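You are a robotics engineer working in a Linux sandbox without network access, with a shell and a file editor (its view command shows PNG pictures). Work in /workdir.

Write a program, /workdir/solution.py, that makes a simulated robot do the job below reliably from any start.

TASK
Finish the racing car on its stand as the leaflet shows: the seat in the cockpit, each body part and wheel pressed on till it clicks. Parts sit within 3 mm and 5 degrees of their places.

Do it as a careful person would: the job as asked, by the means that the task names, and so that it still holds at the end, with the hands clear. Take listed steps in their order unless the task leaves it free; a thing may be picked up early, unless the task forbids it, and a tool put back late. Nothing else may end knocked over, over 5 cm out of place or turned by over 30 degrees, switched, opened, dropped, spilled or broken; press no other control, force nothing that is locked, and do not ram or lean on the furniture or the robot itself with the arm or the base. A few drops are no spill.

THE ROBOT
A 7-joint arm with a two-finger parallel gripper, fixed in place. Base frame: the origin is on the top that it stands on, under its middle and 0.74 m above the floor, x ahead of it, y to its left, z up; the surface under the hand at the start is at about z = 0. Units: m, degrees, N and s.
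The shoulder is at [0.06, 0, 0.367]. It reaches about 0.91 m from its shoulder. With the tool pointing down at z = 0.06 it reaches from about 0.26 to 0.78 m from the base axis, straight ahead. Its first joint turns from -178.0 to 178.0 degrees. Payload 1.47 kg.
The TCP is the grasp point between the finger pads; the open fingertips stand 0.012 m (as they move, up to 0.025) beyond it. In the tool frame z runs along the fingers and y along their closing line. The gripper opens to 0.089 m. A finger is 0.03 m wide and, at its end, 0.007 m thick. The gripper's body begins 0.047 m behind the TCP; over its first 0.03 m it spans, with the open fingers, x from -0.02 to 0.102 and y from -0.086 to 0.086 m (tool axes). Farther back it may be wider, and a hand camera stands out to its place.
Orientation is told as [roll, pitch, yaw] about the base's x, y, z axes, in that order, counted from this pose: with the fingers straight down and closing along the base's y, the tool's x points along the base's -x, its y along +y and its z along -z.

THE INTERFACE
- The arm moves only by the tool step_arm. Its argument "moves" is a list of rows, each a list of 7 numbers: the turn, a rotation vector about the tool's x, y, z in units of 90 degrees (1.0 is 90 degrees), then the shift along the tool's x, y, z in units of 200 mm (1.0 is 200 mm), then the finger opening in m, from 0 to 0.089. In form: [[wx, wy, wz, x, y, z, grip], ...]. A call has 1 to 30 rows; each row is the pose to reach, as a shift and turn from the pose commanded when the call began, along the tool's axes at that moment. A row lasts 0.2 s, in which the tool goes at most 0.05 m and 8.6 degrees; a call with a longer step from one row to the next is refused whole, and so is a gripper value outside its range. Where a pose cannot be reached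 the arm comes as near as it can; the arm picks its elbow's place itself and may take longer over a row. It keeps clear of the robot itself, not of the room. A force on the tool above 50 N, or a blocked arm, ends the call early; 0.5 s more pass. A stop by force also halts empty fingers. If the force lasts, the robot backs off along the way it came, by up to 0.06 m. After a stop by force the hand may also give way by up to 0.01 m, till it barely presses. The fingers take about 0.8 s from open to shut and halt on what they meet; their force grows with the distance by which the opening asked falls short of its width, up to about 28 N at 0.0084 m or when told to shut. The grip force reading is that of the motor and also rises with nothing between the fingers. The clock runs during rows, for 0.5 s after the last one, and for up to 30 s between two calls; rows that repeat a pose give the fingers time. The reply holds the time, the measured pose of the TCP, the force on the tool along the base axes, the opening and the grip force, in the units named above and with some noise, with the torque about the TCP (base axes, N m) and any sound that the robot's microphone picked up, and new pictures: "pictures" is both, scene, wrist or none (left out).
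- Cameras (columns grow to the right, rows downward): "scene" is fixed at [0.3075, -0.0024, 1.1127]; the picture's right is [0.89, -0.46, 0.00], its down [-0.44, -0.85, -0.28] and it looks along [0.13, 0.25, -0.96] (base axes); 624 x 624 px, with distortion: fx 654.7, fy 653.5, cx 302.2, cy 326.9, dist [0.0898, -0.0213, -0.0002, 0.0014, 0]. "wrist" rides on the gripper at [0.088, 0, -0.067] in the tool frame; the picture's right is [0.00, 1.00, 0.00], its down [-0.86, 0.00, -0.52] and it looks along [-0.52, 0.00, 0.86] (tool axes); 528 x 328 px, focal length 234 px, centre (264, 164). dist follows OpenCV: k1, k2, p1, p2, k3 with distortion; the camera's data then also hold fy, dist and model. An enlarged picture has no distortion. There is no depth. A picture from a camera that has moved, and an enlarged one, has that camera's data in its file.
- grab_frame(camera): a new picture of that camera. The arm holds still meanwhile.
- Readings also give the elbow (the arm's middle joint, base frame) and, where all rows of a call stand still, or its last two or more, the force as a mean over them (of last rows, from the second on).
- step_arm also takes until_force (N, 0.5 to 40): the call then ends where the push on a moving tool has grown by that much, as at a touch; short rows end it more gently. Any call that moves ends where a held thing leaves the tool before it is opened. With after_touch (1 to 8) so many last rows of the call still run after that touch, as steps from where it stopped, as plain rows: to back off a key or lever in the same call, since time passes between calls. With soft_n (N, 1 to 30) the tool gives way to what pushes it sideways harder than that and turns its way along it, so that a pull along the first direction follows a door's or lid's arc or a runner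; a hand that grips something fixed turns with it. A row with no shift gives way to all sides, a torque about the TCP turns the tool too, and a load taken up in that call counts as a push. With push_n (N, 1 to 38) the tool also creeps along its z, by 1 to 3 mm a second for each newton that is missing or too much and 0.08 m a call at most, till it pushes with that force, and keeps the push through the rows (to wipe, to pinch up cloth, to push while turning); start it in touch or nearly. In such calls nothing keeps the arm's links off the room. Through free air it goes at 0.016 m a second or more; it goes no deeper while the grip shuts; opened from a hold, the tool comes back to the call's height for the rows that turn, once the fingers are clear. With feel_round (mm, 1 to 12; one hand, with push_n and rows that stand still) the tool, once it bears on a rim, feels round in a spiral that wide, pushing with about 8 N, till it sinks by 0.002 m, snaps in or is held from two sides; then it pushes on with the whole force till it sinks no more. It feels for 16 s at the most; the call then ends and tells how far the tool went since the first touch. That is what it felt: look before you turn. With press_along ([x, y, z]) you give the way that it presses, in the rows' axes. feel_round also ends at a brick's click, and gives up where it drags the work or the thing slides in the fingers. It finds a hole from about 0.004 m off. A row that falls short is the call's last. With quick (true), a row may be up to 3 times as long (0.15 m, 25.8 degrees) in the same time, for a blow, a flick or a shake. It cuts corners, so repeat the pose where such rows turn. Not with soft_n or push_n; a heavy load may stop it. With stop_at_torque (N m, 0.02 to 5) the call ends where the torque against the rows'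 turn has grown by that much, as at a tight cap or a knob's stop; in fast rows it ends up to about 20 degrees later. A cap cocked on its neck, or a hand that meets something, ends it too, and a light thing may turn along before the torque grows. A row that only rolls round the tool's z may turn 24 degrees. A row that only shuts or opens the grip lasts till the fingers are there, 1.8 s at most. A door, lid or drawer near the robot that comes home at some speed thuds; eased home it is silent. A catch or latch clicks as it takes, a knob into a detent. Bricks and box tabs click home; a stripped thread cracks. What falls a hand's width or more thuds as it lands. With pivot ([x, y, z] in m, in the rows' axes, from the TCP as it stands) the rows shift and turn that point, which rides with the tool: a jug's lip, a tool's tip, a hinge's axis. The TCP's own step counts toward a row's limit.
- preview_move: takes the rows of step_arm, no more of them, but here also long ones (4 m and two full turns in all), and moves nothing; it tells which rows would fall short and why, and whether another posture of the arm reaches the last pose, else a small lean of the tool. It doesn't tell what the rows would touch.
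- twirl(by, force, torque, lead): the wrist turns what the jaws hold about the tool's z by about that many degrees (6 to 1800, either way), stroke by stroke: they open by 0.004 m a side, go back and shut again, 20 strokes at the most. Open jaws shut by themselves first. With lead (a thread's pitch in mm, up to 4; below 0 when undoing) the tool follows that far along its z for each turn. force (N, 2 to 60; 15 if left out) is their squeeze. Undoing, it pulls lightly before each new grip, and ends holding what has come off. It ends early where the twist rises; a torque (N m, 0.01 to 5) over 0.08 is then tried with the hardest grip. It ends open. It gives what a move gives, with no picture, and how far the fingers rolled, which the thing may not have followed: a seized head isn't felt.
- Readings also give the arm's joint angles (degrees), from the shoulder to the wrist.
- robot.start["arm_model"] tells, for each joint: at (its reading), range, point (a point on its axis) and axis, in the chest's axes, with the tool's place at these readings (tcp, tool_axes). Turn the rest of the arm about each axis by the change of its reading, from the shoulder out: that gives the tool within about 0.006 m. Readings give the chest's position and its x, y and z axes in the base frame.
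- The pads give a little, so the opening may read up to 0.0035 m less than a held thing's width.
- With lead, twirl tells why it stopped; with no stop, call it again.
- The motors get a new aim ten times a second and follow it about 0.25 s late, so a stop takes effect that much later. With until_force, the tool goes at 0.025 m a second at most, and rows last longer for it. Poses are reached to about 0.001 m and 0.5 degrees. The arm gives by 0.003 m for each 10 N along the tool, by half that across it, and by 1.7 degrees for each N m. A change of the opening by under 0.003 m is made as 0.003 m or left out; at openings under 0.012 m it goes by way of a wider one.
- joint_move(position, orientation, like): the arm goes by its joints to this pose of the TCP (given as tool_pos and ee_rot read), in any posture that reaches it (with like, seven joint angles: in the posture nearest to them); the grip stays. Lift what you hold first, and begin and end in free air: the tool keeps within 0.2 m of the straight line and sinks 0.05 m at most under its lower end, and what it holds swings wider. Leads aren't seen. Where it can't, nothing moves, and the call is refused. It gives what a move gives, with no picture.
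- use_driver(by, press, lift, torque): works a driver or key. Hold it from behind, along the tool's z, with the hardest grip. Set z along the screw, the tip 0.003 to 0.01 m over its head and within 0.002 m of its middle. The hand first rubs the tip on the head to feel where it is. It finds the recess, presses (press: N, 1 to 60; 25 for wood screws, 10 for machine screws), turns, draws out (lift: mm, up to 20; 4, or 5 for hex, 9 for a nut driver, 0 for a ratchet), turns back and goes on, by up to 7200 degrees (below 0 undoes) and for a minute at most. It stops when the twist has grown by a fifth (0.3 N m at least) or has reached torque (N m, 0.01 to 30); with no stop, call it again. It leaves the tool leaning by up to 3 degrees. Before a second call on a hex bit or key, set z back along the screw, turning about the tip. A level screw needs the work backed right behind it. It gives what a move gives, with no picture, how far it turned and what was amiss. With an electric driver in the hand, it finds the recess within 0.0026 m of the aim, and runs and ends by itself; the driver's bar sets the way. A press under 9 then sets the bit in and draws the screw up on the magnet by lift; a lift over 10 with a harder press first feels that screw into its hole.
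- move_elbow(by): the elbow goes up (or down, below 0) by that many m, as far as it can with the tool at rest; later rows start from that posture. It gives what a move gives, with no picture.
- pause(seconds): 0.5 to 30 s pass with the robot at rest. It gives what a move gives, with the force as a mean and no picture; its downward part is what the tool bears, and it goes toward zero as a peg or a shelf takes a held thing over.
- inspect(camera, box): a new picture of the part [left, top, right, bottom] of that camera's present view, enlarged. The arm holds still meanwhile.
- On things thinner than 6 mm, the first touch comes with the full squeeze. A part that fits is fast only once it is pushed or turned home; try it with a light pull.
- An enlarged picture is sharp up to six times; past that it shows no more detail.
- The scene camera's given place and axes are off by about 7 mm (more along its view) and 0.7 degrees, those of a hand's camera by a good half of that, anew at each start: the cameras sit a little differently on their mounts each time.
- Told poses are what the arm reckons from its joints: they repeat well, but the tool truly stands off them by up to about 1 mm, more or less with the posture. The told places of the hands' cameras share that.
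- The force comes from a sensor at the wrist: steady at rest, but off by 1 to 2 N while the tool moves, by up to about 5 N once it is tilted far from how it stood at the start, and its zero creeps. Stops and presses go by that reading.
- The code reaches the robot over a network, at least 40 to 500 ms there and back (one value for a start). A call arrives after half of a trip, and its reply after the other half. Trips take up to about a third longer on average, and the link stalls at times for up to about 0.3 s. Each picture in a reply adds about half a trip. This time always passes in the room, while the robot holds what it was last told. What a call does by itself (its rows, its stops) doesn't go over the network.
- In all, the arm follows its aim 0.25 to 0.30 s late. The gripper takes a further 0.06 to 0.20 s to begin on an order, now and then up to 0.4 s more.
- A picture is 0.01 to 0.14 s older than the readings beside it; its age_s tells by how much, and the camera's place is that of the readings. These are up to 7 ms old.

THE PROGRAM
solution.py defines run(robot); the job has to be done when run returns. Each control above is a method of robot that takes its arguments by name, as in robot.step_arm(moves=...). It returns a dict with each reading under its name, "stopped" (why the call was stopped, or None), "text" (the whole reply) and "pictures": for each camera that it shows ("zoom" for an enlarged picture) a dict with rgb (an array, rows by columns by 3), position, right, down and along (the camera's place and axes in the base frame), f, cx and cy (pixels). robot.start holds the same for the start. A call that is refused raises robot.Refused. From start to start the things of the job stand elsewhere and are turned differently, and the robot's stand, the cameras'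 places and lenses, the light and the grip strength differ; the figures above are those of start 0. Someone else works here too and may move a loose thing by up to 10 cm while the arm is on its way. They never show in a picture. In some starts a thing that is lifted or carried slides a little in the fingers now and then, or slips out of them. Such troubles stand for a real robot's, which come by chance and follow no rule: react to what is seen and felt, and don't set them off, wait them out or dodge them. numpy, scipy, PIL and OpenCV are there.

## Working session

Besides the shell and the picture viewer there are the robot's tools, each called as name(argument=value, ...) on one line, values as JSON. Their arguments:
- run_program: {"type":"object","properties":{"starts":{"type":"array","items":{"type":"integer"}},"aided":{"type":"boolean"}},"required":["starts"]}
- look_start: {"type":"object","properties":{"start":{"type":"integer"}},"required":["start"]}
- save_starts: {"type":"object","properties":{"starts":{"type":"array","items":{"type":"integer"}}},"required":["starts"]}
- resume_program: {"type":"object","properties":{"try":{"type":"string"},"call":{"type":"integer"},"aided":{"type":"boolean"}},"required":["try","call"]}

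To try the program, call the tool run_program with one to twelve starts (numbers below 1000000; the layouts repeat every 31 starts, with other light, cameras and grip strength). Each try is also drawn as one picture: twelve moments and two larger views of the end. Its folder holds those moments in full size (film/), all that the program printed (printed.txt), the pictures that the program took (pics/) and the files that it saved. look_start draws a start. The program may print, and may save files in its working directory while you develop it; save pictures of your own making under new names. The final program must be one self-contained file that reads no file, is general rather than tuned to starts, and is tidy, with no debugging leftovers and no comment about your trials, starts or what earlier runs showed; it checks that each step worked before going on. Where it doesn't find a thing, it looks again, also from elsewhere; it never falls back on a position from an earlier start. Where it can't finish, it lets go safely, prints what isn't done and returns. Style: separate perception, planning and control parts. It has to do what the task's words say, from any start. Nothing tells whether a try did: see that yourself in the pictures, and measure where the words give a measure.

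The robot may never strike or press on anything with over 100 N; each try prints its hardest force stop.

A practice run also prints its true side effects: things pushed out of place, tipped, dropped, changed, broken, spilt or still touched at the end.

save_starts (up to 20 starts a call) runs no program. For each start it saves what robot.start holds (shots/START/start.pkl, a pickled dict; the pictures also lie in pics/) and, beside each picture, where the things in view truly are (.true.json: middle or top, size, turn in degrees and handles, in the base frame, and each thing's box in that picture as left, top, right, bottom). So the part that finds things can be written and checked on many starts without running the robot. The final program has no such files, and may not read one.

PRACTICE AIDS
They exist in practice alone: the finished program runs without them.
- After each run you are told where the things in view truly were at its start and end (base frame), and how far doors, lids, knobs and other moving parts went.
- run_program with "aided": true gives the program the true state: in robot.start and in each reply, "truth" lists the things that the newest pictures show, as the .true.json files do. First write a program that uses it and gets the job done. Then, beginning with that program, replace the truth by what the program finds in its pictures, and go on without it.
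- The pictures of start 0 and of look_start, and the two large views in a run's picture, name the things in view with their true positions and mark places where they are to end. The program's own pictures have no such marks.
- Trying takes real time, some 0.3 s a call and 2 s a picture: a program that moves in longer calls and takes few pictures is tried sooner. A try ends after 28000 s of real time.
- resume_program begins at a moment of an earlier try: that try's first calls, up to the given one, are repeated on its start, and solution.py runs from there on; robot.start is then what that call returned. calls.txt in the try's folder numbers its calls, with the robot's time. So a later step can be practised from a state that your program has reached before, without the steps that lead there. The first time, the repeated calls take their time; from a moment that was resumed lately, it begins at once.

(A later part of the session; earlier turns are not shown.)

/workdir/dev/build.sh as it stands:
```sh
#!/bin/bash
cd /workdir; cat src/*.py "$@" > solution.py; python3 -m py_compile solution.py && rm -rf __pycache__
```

View /workdir/v/a.png

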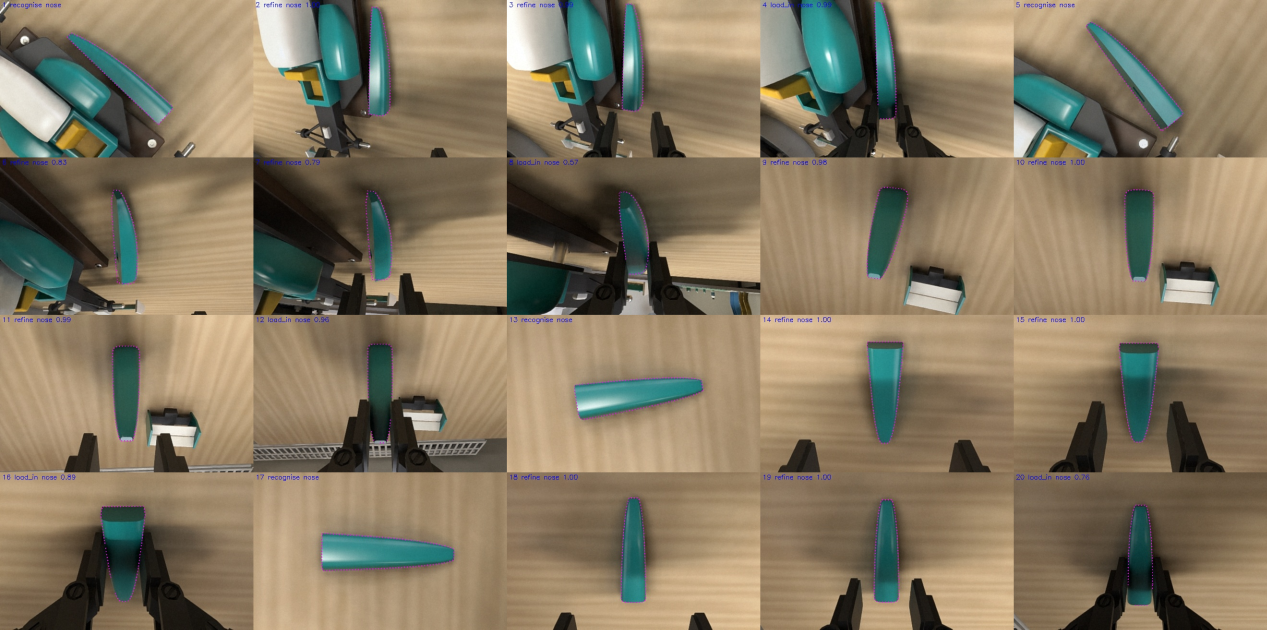

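```bash
cd /workdir; cp -r src dev/src_v6d; sed -i 's/^SEED,FLIP,RATE,LATE=.*/SEED,FLIP,RATE,LATE=11,False,1.0,0.5/' dev/e6.py; dev/build.sh dev/hooks.py dev/e6.py
```

```text
(no output)
```

run_program(starts=[3,13,21,14], aided=true)

```text
start 3: the program ran to its end; ended at 1531 s after 1058 calls; force stops 0; side effects: none; picture: runs/081_start3/film.png
truly, at the start (base frame, m): racing seat middle [0.45, 0.298, 0.018], turned -29.0 degrees; front aerofoil middle [0.13, 0.279, 0.008], turned 94.0 degrees; nose cone middle [0.418, 0.401, 0.009], turned 25.0 degrees; left side pod middle [0.226, 0.27, 0.012], turned 155.0 degrees; right side pod middle [0.572, 0.081, 0.012], turned 53.0 degrees; engine cowl middle [0.228, 0.152, 0.018], turned -148.0 degrees; tail spoiler middle [0.629, 0.395, 0.021], turned 59.0 degrees; yellow-ringed slick tyre middle [0.156, 0.375, 0.024], turned 0.0 degrees; red-ringed slick tyre middle [0.08, 0.375, 0.024], turned 0.0 degrees; yellow-ringed slick tyre middle [0.484, 0.375, 0.024], turned 0.0 degrees; red-ringed slick tyre middle [0.56, 0.375, 0.024], turned 0.0 degrees
truly, at the end (base frame, m): racing seat middle [0.32, 0.3, 0.056], turned 0.0 degrees; front aerofoil middle [0.32, 0.183, 0.041], turned 0.0 degrees; nose cone middle [0.32, 0.225, 0.059], turned 0.0 degrees; left side pod middle [0.292, 0.333, 0.046], turned 1.0 degrees; right side pod middle [0.349, 0.333, 0.046], turned 0.0 degrees; engine cowl middle [0.32, 0.372, 0.068], turned 0.0 degrees; tail spoiler middle [0.32, 0.442, 0.071], turned 0.0 degrees; yellow-ringed slick tyre middle [0.27, 0.233, 0.05], turned 90.0 degrees; red-ringed slick tyre middle [0.271, 0.409, 0.05], turned 90.0 degrees; yellow-ringed slick tyre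 middle [0.371, 0.233, 0.05], turned 90.0 degrees; red-ringed slick tyre middle [0.37, 0.409, 0.05], turned 90.0 degrees; car leaflet middle [0.289, 0.582, 0.133], turned -1.0 degrees
seat: INJECTED
right side pod: it slipped out of the fingers
right side pod: it has been moved
right side pod: it slipped out of the fingers
right side pod: it has been moved
left side pod: INJECTED
engine cowl: INJECTED
front aerofoil: INJECTED
nose cone: INJECTED
tail spoiler: INJECTED
tail spoiler: it slipped out of the fingers
right front wheel: INJECTED
right front wheel: it has shifted in the fingers
left front wheel: INJECTED
right rear wheel: INJECTED
left rear wheel: INJECTED

start 13: the program ran to its end; ended at 1826 s after 1178 calls; force stops 0; side effects: none; picture: runs/081_start13/film.png
truly, at the start (base frame, m): racing seat middle [0.454, -0.112, 0.018], turned -121.0 degrees; front aerofoil middle [0.251, -0.033, 0.008], turned -99.0 degrees; nose cone middle [0.832, -0.057, 0.009], turned 99.0 degrees; left side pod middle [0.45, 0.105, 0.012], turned -114.0 degrees; right side pod middle [0.428, -0.198, 0.012], turned 117.0 degrees; engine cowl middle [0.351, 0.048, 0.018], turned 97.0 degrees; tail spoiler middle [0.59, -0.326, 0.021], turned -142.0 degrees; yellow-ringed slick tyre middle [0.375, 0.155, 0.024], turned -45.0 degrees; red-ringed slick tyre middle [0.322, 0.208, 0.024], turned -45.0 degrees; yellow-ringed slick tyre middle [0.607, -0.077, 0.024], turned -45.0 degrees; red-ringed slick tyre middle [0.661, -0.131, 0.024], turned -45.0 degrees; car leaflet middle [0.642, 0.139, 0.133], turned -47.0 degrees
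truly, at the end (base frame, m): racing seat middle [0.438, -0.014, 0.056], turned -45.0 degrees; front aerofoil middle [0.356, -0.097, 0.041], turned -45.0 degrees; nose cone middle [0.386, -0.067, 0.059], turned -45.0 degrees; left side pod middle [0.442, 0.03, 0.046], turned -45.0 degrees; right side pod middle [0.482, -0.011, 0.046], turned -45.0 degrees; engine cowl middle [0.49, 0.037, 0.068], turned -45.0 degrees; tail spoiler middle [0.539, 0.087, 0.071], turned -46.0 degrees; yellow-ringed slick tyre middle [0.355, -0.026, 0.05], turned 45.0 degrees; red-ringed slick tyre middle [0.48, 0.098, 0.05], turned -135.0 degrees; yellow-ringed slick tyre middle [0.427, -0.097, 0.05], turned 45.0 degrees; red-ringed slick tyre middle [0.551, 0.028, 0.05], turned -135.0 degrees; car leaflet middle [0.642, 0.139, 0.133], turned -47.0 degrees
seat: INJECTED
right side pod: INJECTED
left side pod: INJECTED
engine cowl: INJECTED
engine cowl: it has been moved
engine cowl: it has been moved
front aerofoil: INJECTED
nose cone: INJECTED
nose cone: it slipped out of the fingers
tail spoiler: INJECTED
right front wheel: INJECTED
left front wheel: INJECTED
left front wheel: the fingers missed it
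left front wheel: it has been moved
right rear wheel: INJECTED
right rear wheel: the fingers missed it
left rear wheel: INJECTED
left rear wheel: it has been moved

start 21: the program ran to its end; ended at 2005 s after 1219 calls; force stops 0; side effects: none; picture: runs/081_start21/film.png
truly, at the start (base frame, m): racing seat middle [0.503, 0.362, 0.018], turned 118.0 degrees; front aerofoil middle [0.229, 0.181, 0.008], turned -179.0 degrees; nose cone middle [0.635, 0.255, 0.009], turned -76.0 degrees; left side pod middle [0.147, 0.526, 0.012], turned -108.0 degrees; right side pod middle [0.53, 0.226, 0.012], turned -91.0 degrees; engine cowl middle [0.332, 0.273, 0.018], turned 179.0 degrees; tail spoiler middle [0.536, 0.101, 0.021], turned -141.0 degrees; yellow-ringed slick tyre middle [0.256, 0.375, 0.024], turned 0.0 degrees; red-ringed slick tyre middle [0.18, 0.375, 0.024], turned 0.0 degrees; yellow-ringed slick tyre middle [0.584, 0.375, 0.024], turned 0.0 degrees; red-ringed slick tyre middle [0.66, 0.375, 0.024], turned 0.0 degrees
truly, at the end (base frame, m): racing seat middle [0.42, 0.3, 0.056], turned 0.0 degrees; front aerofoil middle [0.42, 0.183, 0.041], turned 0.0 degrees; nose cone middle [0.42, 0.225, 0.059], turned 0.0 degrees; left side pod middle [0.392, 0.333, 0.046], turned 0.0 degrees; right side pod middle [0.449, 0.333, 0.046], turned 0.0 degrees; engine cowl middle [0.42, 0.372, 0.068], turned 0.0 degrees; tail spoiler middle [0.42, 0.442, 0.071], turned 0.0 degrees; yellow-ringed slick tyre middle [0.37, 0.233, 0.05], turned -90.0 degrees; red-ringed slick tyre middle [0.371, 0.409, 0.05], turned -90.0 degrees; yellow-ringed slick tyre middle [0.471, 0.233, 0.05], turned -90.0 degrees; red-ringed slick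 tyre middle [0.47, 0.409, 0.05], turned 90.0 degrees; car leaflet middle [0.422, 0.585, 0.133], turned -1.0 degrees; gear spacer middle [-0.002, 0.285, 0.004], turned 0.0 degrees
seat: INJECTED
right side pod: INJECTED
left side pod: INJECTED
engine cowl: INJECTED
front aerofoil: INJECTED
front aerofoil: it has been moved
front aerofoil: it doesn't come up freely
nose cone: INJECTED
tail spoiler: INJECTED
right front wheel: INJECTED
left front wheel: INJECTED
right rear wheel: INJECTED
left rear wheel: INJECTED

start 14: the program ran to its end; ended at 1572 s after 1084 calls; force stops 1, the hardest at 50 N; side effects: none; picture: runs/081_start14/film.png
truly, at the start (base frame, m): racing seat middle [0.407, -0.389, 0.018], turned 3.0 degrees; nose cone middle [0.265, -0.619, 0.009], turned -31.0 degrees; left side pod middle [0.278, -0.436, 0.012], turned 132.0 degrees; right side pod middle [0.446, -0.532, 0.012], turned -73.0 degrees; engine cowl middle [0.224, -0.198, 0.018], turned 105.0 degrees; tail spoiler middle [0.308, -0.522, 0.021], turned 80.0 degrees; yellow-ringed slick tyre middle [0.375, -0.156, 0.024], turned -90.0 degrees; red-ringed slick tyre middle [0.375, -0.08, 0.024], turned -90.0 degrees; yellow-ringed slick tyre middle [0.375, -0.484, 0.024], turned -90.0 degrees; red-ringed slick tyre middle [0.375, -0.56, 0.024], turned -90.0 degrees; car leaflet middle [0.59, -0.298, 0.133], turned -90.0 degrees
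truly, at the end (base frame, m): racing seat middle [0.3, -0.32, 0.056], turned -90.0 degrees; front aerofoil middle [0.184, -0.32, 0.041], turned -90.0 degrees; nose cone middle [0.226, -0.32, 0.059], turned -91.0 degrees; left side pod middle [0.334, -0.291, 0.046], turned -90.0 degrees; right side pod middle [0.334, -0.348, 0.046], turned -90.0 degrees; engine cowl middle [0.373, -0.32, 0.068], turned -90.0 degrees; tail spoiler middle [0.443, -0.32, 0.071], turned -90.0 degrees; yellow-ringed slick tyre middle [0.233, -0.269, 0.05], turned -180.0 degrees; red-ringed slick tyre middle [0.409, -0.27, 0.05], turned 0.0 degrees; yellow-ringed slick tyre middle [0.233, -0.37, 0.05], turned -180.0 degrees; red-ringed slick tyre middle [0.409, -0.369, 0.05], turned 180.0 degrees; car leaflet middle [0.59, -0.298, 0.133], turned -90.0 degrees
seat: it has been moved
seat: INJECTED
right side pod: INJECTED
left side pod: INJECTED
engine cowl: INJECTED
front aerofoil: INJECTED
nose cone: INJECTED
tail spoiler: INJECTED
right front wheel: INJECTED
left front wheel: INJECTED
right rear wheel: INJECTED
left rear wheel: INJECTED
```

```bash
cd /workdir; grep -h -B4 -A4 "above 50\|50 N\|exceed" runs/081_start14/log.txt | cut -c1-260 | head -30; grep -l "50 N" runs/07[34]*/log.txt; grep -h "50 N" runs/07[34]*/log.txt runs/06[3-9]*/log.txt| cut -c1-260; ls dev/e1[01].py; tail -20 dev/e11.py
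```

```text
   fit#72 load_in left pod sup 0.99 moved [ 0.1  -0.09 -0.05  0.01 -0.    0.38]
   fit#0 car_seen_in car sup 0.69 moved [-0.59 -0.43 -0.93  0.03 -0.07 -0.04]
   call 361 step_arm {'until_force': 6.0} stopped in row 11: FORCE | force: [1.3, -0.2, 0.7] / gripper_width: 0.0568
  push 6.0 True [ 333.4 -285.3   58.8]
   call 362 step_arm {'until_force': 26.0} stopped in row 14: the force on the tool passed its limit at 50 N (the readings are from after the stop) | force: [1.1, -0.9, 0.5] / gripper_width: 0.0568 / heard: snap / stops so far: 1, the hardest at 50 N
  push 26.0 True [ 333.6 -285.3   55.9]
   fit#0 car_seen_in car sup 0.82 moved [-0.04 -0.16 -0.42  0.03 -0.01 -0.02]
   fit#73 part_on_car left pod sup 1.00 moved [ 0.43  0.11 -0.44  0.76 -0.04 -0.03]
  on car True [ 0.61  0.24 -0.84  0.77 -0.01 -0.05]
--
  refine cowl [ 383.48 -324.97   54.97   19.28   18.82  -90.83]
   fit#82 load_in cowl sup 0.78 moved [1.15 0.12 0.04 0.   0.03 1.07]
  elbow [-64.0, 33.0, -5.0, 128.0, 9.0, 20.0, -77.0] [0. 0. 0. 0. 0. 0.] t: 571.3
  travel -> [-69.89   0.47   0.04 108.87   0.03  -0.07] j [-64.0, 33.0, -5.0, 128.0, 9.0, 20.0, -77.0] call 411
   call 412 step_arm {'until_force': 3.5} stopped in row 18: FORCE | force: [0.5, 0.3, 0.5] / gripper_width: 0.0288 / stops so far: 1, the hardest at 50 N
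  push 3.5 True [ 220.8 -440.4   28.6]
  set down
  pick cowl ((0, 1, 0, 0, 0, 0), 0.0433, [0.0, 0.0, 0.0], True)
  travel -> [-71.65   0.46   0.12 108.21   0.     0.  ] j [-62.0, 20.0, -9.0, 130.0, 6.0, 30.0, -77.0] call 418
--
   fit#86 load_in cowl sup 0.85 moved [ 1.14 -0.   -0.07  0.   -0.01 -0.29]
  slid [ 1.4   0.09 -0.91  0.08 -0.31 -0.23] 87
   fit#88 load_in cowl sup 0.90 moved [-0.04 -0.02 -0.04  0.   -0.01 -0.02]
   fit#0 car_seen_in car sup 0.93 moved [ 0.54 -0.53 -0.47  0.02  0.04 -0.05]
   call 437 step_arm {'until_force': 6.0} stopped in row 6: FORCE | force: [1.8, 0.7, 0.4] / gripper_width: 0.0283 / stops so far: 1, the hardest at 50 N
  push 6.0 True [ 351.1 -320.    87.8]
   call 438 step_arm {'push_n': 9.0, 'feel_round': 2, 'press_along': [-0.00403615289298409, -0.005920602610860202, 0.999974327637739]}  | force: [2.9, 4.5, 7.0] / mean force: [1.31, 3.03, 7.48] / gripper_width: 0.0283 / the tool went since the first touch: [0.
  feel 2 [ 351.7 -319.7   84.1]
   call 439 step_arm {'until_force': 6.0} stopped in row 5: FORCE | force: [2.4, 1.6, 0.7] / gripper_width: 0.0283 / stops so far: 1, the hardest at 50 N
  push 6.0 True [ 351.4 -319.8   84.2]
runs/073_start67/log.txt
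runs/074_start85/log.txt
   call 87 step_arm {'until_force': 26.0} stopped in row 13: the force on the tool passed its limit at 50 N (the readings are from after the stop) | force: [-1.0, -0.5, 0.9] / gripper_width: 0.0568 / heard: snap / stops so far: 1, the hardest at 50 N
   call 115 step_arm {'until_force': 6.0} stopped in row 12: FORCE | force: [1.8, 2.2, 0.1] / gripper_width: 0.0568 / stops so far: 1, the hardest at 50 N
   call 116 step_arm {'until_force': 26.0} stopped in row 14: FORCE | force: [1.7, 2.7, -0.4] / gripper_width: 0.0568 / heard: snap / stops so far: 1, the hardest at 50 N
   call 144 step_arm {'until_force': 6.0} stopped in row 11: FORCE | force: [-0.3, -0.2, 0.9] / gripper_width: 0.0284 / stops so far: 1, the hardest at 50 N
   call 145 step_arm {'until_force': 26.0} stopped in row 13: FORCE | force: [0.7, 0.4, 0.6] / gripper_width: 0.0284 / heard: snap / stops so far: 1, the hardest at 50 N
   call 177 step_arm {'until_force': 6.0} stopped in row 11: FORCE | force: [0.8, 0.3, 1.2] / gripper_width: 0.0228 / stops so far: 1, the hardest at 50 N
   call 178 step_arm {'until_force': 26.0} stopped in row 10: FORCE | force: [0.2, 0.0, 1.0] / gripper_width: 0.0228 / heard: snap / stops so far: 1, the hardest at 50 N
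   call 206 step_arm {'until_force': 6.0} stopped in row 8: FORCE | force: [-0.1, 1.0, 0.1] / gripper_width: 0.0256 / stops so far: 1, the hardest at 50 N
   call 207 step_arm {'until_force': 26.0} stopped in row 12: FORCE | force: [1.2, 3.5, -0.3] / gripper_width: 0.0256 / heard: snap / stops so far: 1, the hardest at 50 N
   call 238 step_arm {'until_force': 6.0} stopped in row 10: FORCE | force: [-0.7, 0.1, 0.5] / gripper_width: 0.0568 / stops so far: 1, the hardest at 50 N
   call 239 step_arm {'push_n': 9.0, 'feel_round': 2, 'press_along': [-0.21919074871600458, -0.0006462319509335971, 0.9756818118944224]}  | force: [3.7, 2.4, 7.1] / mean force: [0.63, 1.62, 7.95] / gripper_width: 0.0568 / the tool went since the first touch: [
   call 240 step_arm {'until_force': 6.0} stopped in row 4: FORCE | force: [-0.4, 0.5, 1.8] / gripper_width: 0.0568 / stops so far: 1, the hardest at 50 N
   call 241 step_arm {'until_force': 26.0} stopped in row 15: FORCE | force: [-0.1, 1.0, 0.1] / gripper_width: 0.0568 / heard: snap / stops so far: 1, the hardest at 50 N
   call 277 step_arm {'until_force': 6.0} stopped in row 9: FORCE | force: [-0.6, 0.4, -0.8] / gripper_width: 0.0416 / stops so far: 1, the hardest at 50 N
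   call 278 step_arm {'push_n': 9.0, 'feel_round': 2, 'press_along': [-0.9999577664525753, 0.0026778797139978025, 0.008791716067676375]} stopped in row 13: it sank and bears again, or is held from two sides | force: [1.8, 0.0, -0.3] / mean force: [5.26, 0.31, 
   call 279 step_arm {'until_force': 6.0} stopped in row 5: FORCE | force: [2.4, 0.1, -0.3] / gripper_width: 0.0416 / stops so far: 1, the hardest at 50 N
   call 280 step_arm {'until_force': 26.0} stopped in row 16: FORCE | force: [1.8, 0.5, 0.2] / gripper_width: 0.0416 / heard: snap / stops so far: 1, the hardest at 50 N
   call 313 step_arm {'until_force': 6.0} stopped in row 18: FORCE | force: [-2.0, 0.3, -0.2] / gripper_width: 0.0416 / stops so far: 1, the hardest at 50 N
   call 314 step_arm {'until_force': 26.0} stopped in row 18: FORCE | force: [0.1, 0.7, -3.8] / gripper_width: 0.0416 / heard: snap / stops so far: 1, the hardest at 50 N
   call 342 step_arm {'until_force': 6.0} stopped in row 19: FORCE | force: [1.3, 0.0, -0.1] / gripper_width: 0.0416 / stops so far: 1, the hardest at 50 N
   call 343 step_arm {'until_force': 26.0} stopped in row 17: FORCE | force: [0.9, 1.0, -0.4] / gripper_width: 0.0416 / heard: snap / stops so far: 1, the hardest at 50 N
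   call 376 step_arm {} stopped in row 15: the held thing left the tool | force: [-0.2, -0.3, 0.1] / gripper_width: 0.028 / stops so far: 1, the hardest at 50 N
   call 403 step_arm {'until_force': 3.5} stopped in row 18: FORCE | force: [0.8, -1.6, 0.6] / gripper_width: 0.042 / stops so far: 1, the hardest at 50 N
   call 429 step_arm {'until_force': 6.0} stopped in row 19: FORCE | force: [-1.2, -0.2, 0.1] / gripper_width: 0.0416 / stops so far: 1, the hardest at 50 N
   call 430 step_arm {'until_force': 26.0} stopped in row 17: FORCE | force: [-1.6, -0.2, 0.0] / gripper_width: 0.0416 / heard: snap / stops so far: 1, the hardest at 50 N
   call 171 step_arm {'until_force': 26.0} stopped in row 12: the force on the tool passed its limit at 50 N (the readings are from after the stop) | force: [0.6, 0.1, 0.9] / gripper_width: 0.0568 / heard: snap / stops so far: 1, the hardest at 50 N
   call 197 step_arm {'until_force': 6.0} stopped in row 11: FORCE | force: [0.0, 0.2, 1.0] / gripper_width: 0.0284 / stops so far: 1, the hardest at 50 N
   call 198 step_arm {'until_force': 26.0} stopped in row 11: FORCE | force: [1.1, 0.0, -0.2] / gripper_width: 0.0284 / heard: snap / stops so far: 1, the hardest at 50 N
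   call 226 step_arm {'until_force': 6.0} stopped in row 9: FORCE | force: [-2.3, -2.1, -1.4] / gripper_width: 0.0229 / stops so far: 1, the hardest at 50 N
   call 227 step_arm {'push_n': 9.0, 'feel_round': 2, 'press_along': [0.20921501736400933, 0.006930436879507746, 0.9778451030475308]}  | force: [-0.6, 2.2, 10.1] / mean force: [-0.59, -0.03, 7.89] / gripper_width: 0.0229 / the tool went since the first touch: 
   call 228 step_arm {'until_force': 6.0} stopped in row 4: FORCE | force: [-0.2, 0.2, 3.2] / gripper_width: 0.0229 / stops so far: 1, the hardest at 50 N
   call 229 step_arm {'until_force': 26.0} stopped in row 10: FORCE | force: [0.1, 0.1, 0.8] / gripper_width: 0.0229 / heard: snap / stops so far: 1, the hardest at 50 N
   call 257 step_arm {'until_force': 6.0} stopped in row 6: FORCE | force: [0.3, 0.1, 0.4] / gripper_width: 0.0253 / stops so far: 1, the hardest at 50 N
   call 258 step_arm {'push_n': 9.0, 'feel_round': 2, 'press_along': [0.21876690860975428, -0.000619059616065692, 0.9757769501594734]} stopped in row 30: it sank and bears again, or is held from two sides | force: [-0.7, 0.1, 1.6] / mean force: [-0.83, 0.83, 7
   call 259 step_arm {'until_force': 6.0} stopped in row 3: FORCE | force: [0.2, 0.1, 1.4] / gripper_width: 0.0253 / stops so far: 1, the hardest at 50 N
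   call 260 step_arm {'until_force': 26.0} stopped in row 10: FORCE | force: [0.4, 0.2, 0.9] / gripper_width: 0.0253 / heard: snap / stops so far: 1, the hardest at 50 N
   call 287 step_arm {'until_force': 6.0} stopped in row 8: FORCE | force: [0.3, 0.1, 0.4] / gripper_width: 0.0568 / stops so far: 1, the hardest at 50 N
   call 288 step_arm {'push_n': 9.0, 'feel_round': 2, 'press_along': [0.003374132031695689, -0.0063927076102976805, 0.9999738739199349]}  | force: [-6.7, 2.6, 10.7] / mean force: [-2.65, 2.02, 7.81] / gripper_width: 0.0568 / the tool went since the first touch
   call 289 step_arm {'until_force': 6.0} stopped in row 4: FORCE | force: [-3.6, 0.5, 3.2] / gripper_width: 0.0568 / stops so far: 1, the hardest at 50 N
   call 290 step_arm {'until_force': 26.0}  | force: [-3.7, 8.4, 26.8] / gripper_width: 0.0568 / heard: snap / stops so far: 1, the hardest at 50 N
   call 317 step_arm {'until_force': 6.0} stopped in row 19: FORCE | force: [-0.3, -1.3, -0.5] / gripper_width: 0.0416 / stops so far: 1, the hardest at 50 N
   call 318 step_arm {'until_force': 26.0} stopped in row 17: FORCE | force: [-0.7, -1.4, 0.4] / gripper_width: 0.0416 / heard: snap / stops so far: 1, the hardest at 50 N
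   call 346 step_arm {'until_force': 6.0} stopped in row 9: FORCE | force: [-0.1, 0.5, 0.4] / gripper_width: 0.042 / stops so far: 1, the hardest at 50 N
   call 347 step_arm {'push_n': 9.0, 'feel_round': 2, 'press_along': [0.9152712939401851, 0.0009055715577950643, -0.4028369874145285]} stopped in row 13: it sank and bears again, or is held from two sides | force: [0.1, 2.2, 0.6] / mean force: [-0.39, 5.54, 2.
   call 348 step_arm {'until_force': 6.0} stopped in row 6: FORCE | force: [0.6, 1.7, 0.7] / gripper_width: 0.042 / stops so far: 1, the hardest at 50 N
   call 349 step_arm {'until_force': 26.0} stopped in row 19: FORCE | force: [0.5, 1.1, 0.4] / gripper_width: 0.042 / heard: snap / stops so far: 1, the hardest at 50 N
   call 380 step_arm {'until_force': 6.0} stopped in row 18: FORCE | force: [0.0, -1.2, 0.0] / gripper_width: 0.0416 / stops so far: 1, the hardest at 50 N
   call 381 step_arm {'until_force': 26.0} stopped in row 17: FORCE | force: [0.5, -1.6, -0.9] / gripper_width: 0.0416 / heard: snap / stops so far: 1, the hardest at 50 N
   call 409 step_arm {'until_force': 6.0} stopped in row 9: FORCE | force: [-0.1, 0.7, 0.6] / gripper_width: 0.042 / stops so far: 1, the hardest at 50 N
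   call 410 step_arm {'push_n': 9.0, 'feel_round': 2, 'press_along': [0.99998758034477, 0.004369265183467454, -0.00239764008326226]} stopped in row 14: it sank and bears again, or is held from two sides | force: [-0.1, 1.8, 0.3] / mean force: [-0.35, 5.93, 1.8
   call 411 step_arm {'until_force': 6.0} stopped in row 5: FORCE | force: [0.5, 1.8, 0.4] / gripper_width: 0.042 / stops so far: 1, the hardest at 50 N
   call 412 step_arm {'until_force': 26.0} stopped in row 17: FORCE | force: [-0.2, 0.6, 0.6] / gripper_width: 0.042 / heard: snap / stops so far: 1, the hardest at 50 N
dev/e10.py
dev/e11.py

# fault injection: the first presses with a wheel in the fingers are left out
_press=Builder.press; _skips=Counter()
def press(self,inward,clicks):
    import sys
    k=len(self.eyes.to_do)
    if sys._getframe(1).f_code.co_name=='mount' and k<=4 and _skips[k]<1+k%2:
        _skips[k]+=1; return self.arm.clicks>clicks
    return _press(self,inward,clicks)
Builder.press=press
_wrap(Builder,'press_bare',lambda s,r,*a: log('  PRESS BARE',r))
```

```bash
cd /workdir; dev/build.sh; awk 'length>120' solution.py | wc -l; grep -n -i "truth\|open(\|pickle\|imwrite\|debug\|TODO\|start [0-9]\|trial\|log(" solution.py | grep -v "np.log\|into_open" ; python3 -m pyflakes solution.py 2>/dev/null | head; sed -n 1,30p solution.py; diff dev/solution_v6c.py solution.py
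```

```text
0
"""Builds the racing car on its stand, in the order of the leaflet.

The hand's camera is calibrated on the bare chassis, and the loose parts are found by laying their shapes on the
pictures. Each part is looked at again before it is gripped, once it is in the fingers and at its place; it is slid
on with a light push and pressed till it clicks. A part that has been moved, has slipped or has fallen is searched
for, set upright on the table if need be, and taken anew.
"""
import contextlib
import functools
import itertools
import math
from collections import Counter, namedtuple

import cv2
import numpy as np
from scipy.spatial import ConvexHull

MM = 0.001
EX, EY, EZ = np.eye(3)


# ======================================================================
# Geometry: poses are 4 x 4 matrices, things are unions of convex solids
# ======================================================================

def pose(rotation=np.eye(3), position=(0.0, 0.0, 0.0)):
    matrix = np.eye(4)
    matrix[:3, :3], matrix[:3, 3] = rotation, position
    return matrix

1249,1250c1249,1251
< # mm). Only a firm pinch serves to press the part on; the others fetch it to where a firm one can be had.
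< Pinch = namedtuple("Pinch", "point axis width bite floor slides firm")
---
> # mm). Only a firm pinch serves to press the part on; the others fetch it to where a firm one can be had, and one
> # on a taper is a last resort.
> Pinch = namedtuple("Pinch", "point axis width bite floor slides firm tapered", defaults=[False])
1260a1262,1265
> def on_taper(point, axis, width, bite):
>     return Pinch(point, axis, width, bite, 1.5, (0, -5, 5), False, True)
> 
> 
1268c1273,1274
<             light((0, -14, 11.5), EZ, 23, 8)]
---
>             light((0, -14, 11.5), EZ, 23, 8), on_taper((-3 * side, 17, 10.8), EZ, 21.7, 8),
>             on_taper((-4 * side, 28, 9), EZ, 18.2, 7), on_taper((-2 * side, 29, 8), EX, 22, 6)]
1282c1288,1290
<              light((0, 5, 14), EX, 27.5, 10), light((0, 30, 9), EX, 22.5, 7), light((0, -34, 17.6), EZ, 35.2, 8)],
---
>              light((0, 5, 14), EX, 27.5, 10), light((0, 30, 9), EX, 22.5, 7), light((0, -34, 17.6), EZ, 35.2, 8),
>              on_taper((0, 10, 13.5), EZ, 27, 8), on_taper((0, 28, 10), EZ, 20, 7), on_taper((0, 44, 7), EZ, 14, 6),
>              on_taper((0, 48, 6), EX, 18, 4)],
1286c1294,1296
<              light((0, -14, 9), EX, 22, 7), light((0, -34, 6), EX, 19, 4), light((0, 28, 8.8), EZ, 17.7, 7)],
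---
>              light((0, -14, 9), EX, 22, 7), light((0, -34, 6), EX, 19, 4), light((0, 28, 8.8), EZ, 17.7, 7),
>              on_taper((0, 48, 8.8), EZ, 17.8, 7), on_taper((0, -5, 8.2), EZ, 16.4, 6),
>              on_taper((0, -25, 7.2), EZ, 14.3, 5), on_taper((0, -42, 5.7), EZ, 11.4, 4)],
1292c1302
< TILTS, LEANS, SKEWS = (0, -12, 12, -24, 24, -36, 36, -48, 48), (0, -9, 9, -18, 18, -27, 27), (-20, 20, -40, 40)
---
> TILTS, LEANS, SKEWS = (0, -12, 12, -24, 24, -36, 36, -48, 48), (0, -9, 9, -18, 18, -27, 27), (0, -20, 20, -40, 40)
1309,1310c1319,1320
< def grips_on(part, skews):
<     """Ways to close the fingers on a part as it lies, the best first."""
---
> def grips_on(part, last_resort=False):
>     """Ways to close the fingers on a part as it lies, the best first; as a last resort, askew or on a taper."""
1312c1322,1324
<     for (number, pinch), skew in itertools.product(enumerate(PINCHES[part.name]), skews):
---
>     for (number, pinch), skew in itertools.product(enumerate(PINCHES[part.name]), SKEWS):
>         if last_resort != bool(skew or pinch.tapered):
>             continue
1331c1343
<                         + 2 * (1 - bite / (pinch.bite * MM)))
---
>                         + 2 * pinch.tapered + 2 * (1 - bite / (pinch.bite * MM)))
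1387,1388c1399,1400
<     points = carry(part.pose, np.unique([pinch.point for pinch in PINCHES[part.name]], axis=0) * MM)[:, :2]
<     points = sorted(points, key=lambda point: math.dist(point, part.middle[:2]))
---
>     points = np.unique([pinch.point for pinch in PINCHES[part.name] if not pinch.tapered], axis=0) * MM
>     points = sorted(carry(part.pose, points)[:, :2], key=lambda point: math.dist(point, part.middle[:2]))
1521,1523c1533,1535
<         """The best way to take a part for its place, with the fingers askew only if nothing else will do; or None."""
<         return (self.best_of(grips_on(part, [0]), part, where, car, obstacles, present)
<                 or self.best_of(grips_on(part, SKEWS), part, where, car, obstacles, present))
---
>         """The best way to take a part for its place; None if there is none."""
>         return (self.best_of(grips_on(part), part, where, car, obstacles, present)
>                 or self.best_of(grips_on(part, last_resort=True), part, where, car, obstacles, present))
1527c1539
<         grips = [grip for grip in grips_on(part, [0]) if grip.firm or not is_upright(part)][:300]
---
>         grips = [grip for grip in grips_on(part) if grip.firm or not is_upright(part)][:300]
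```

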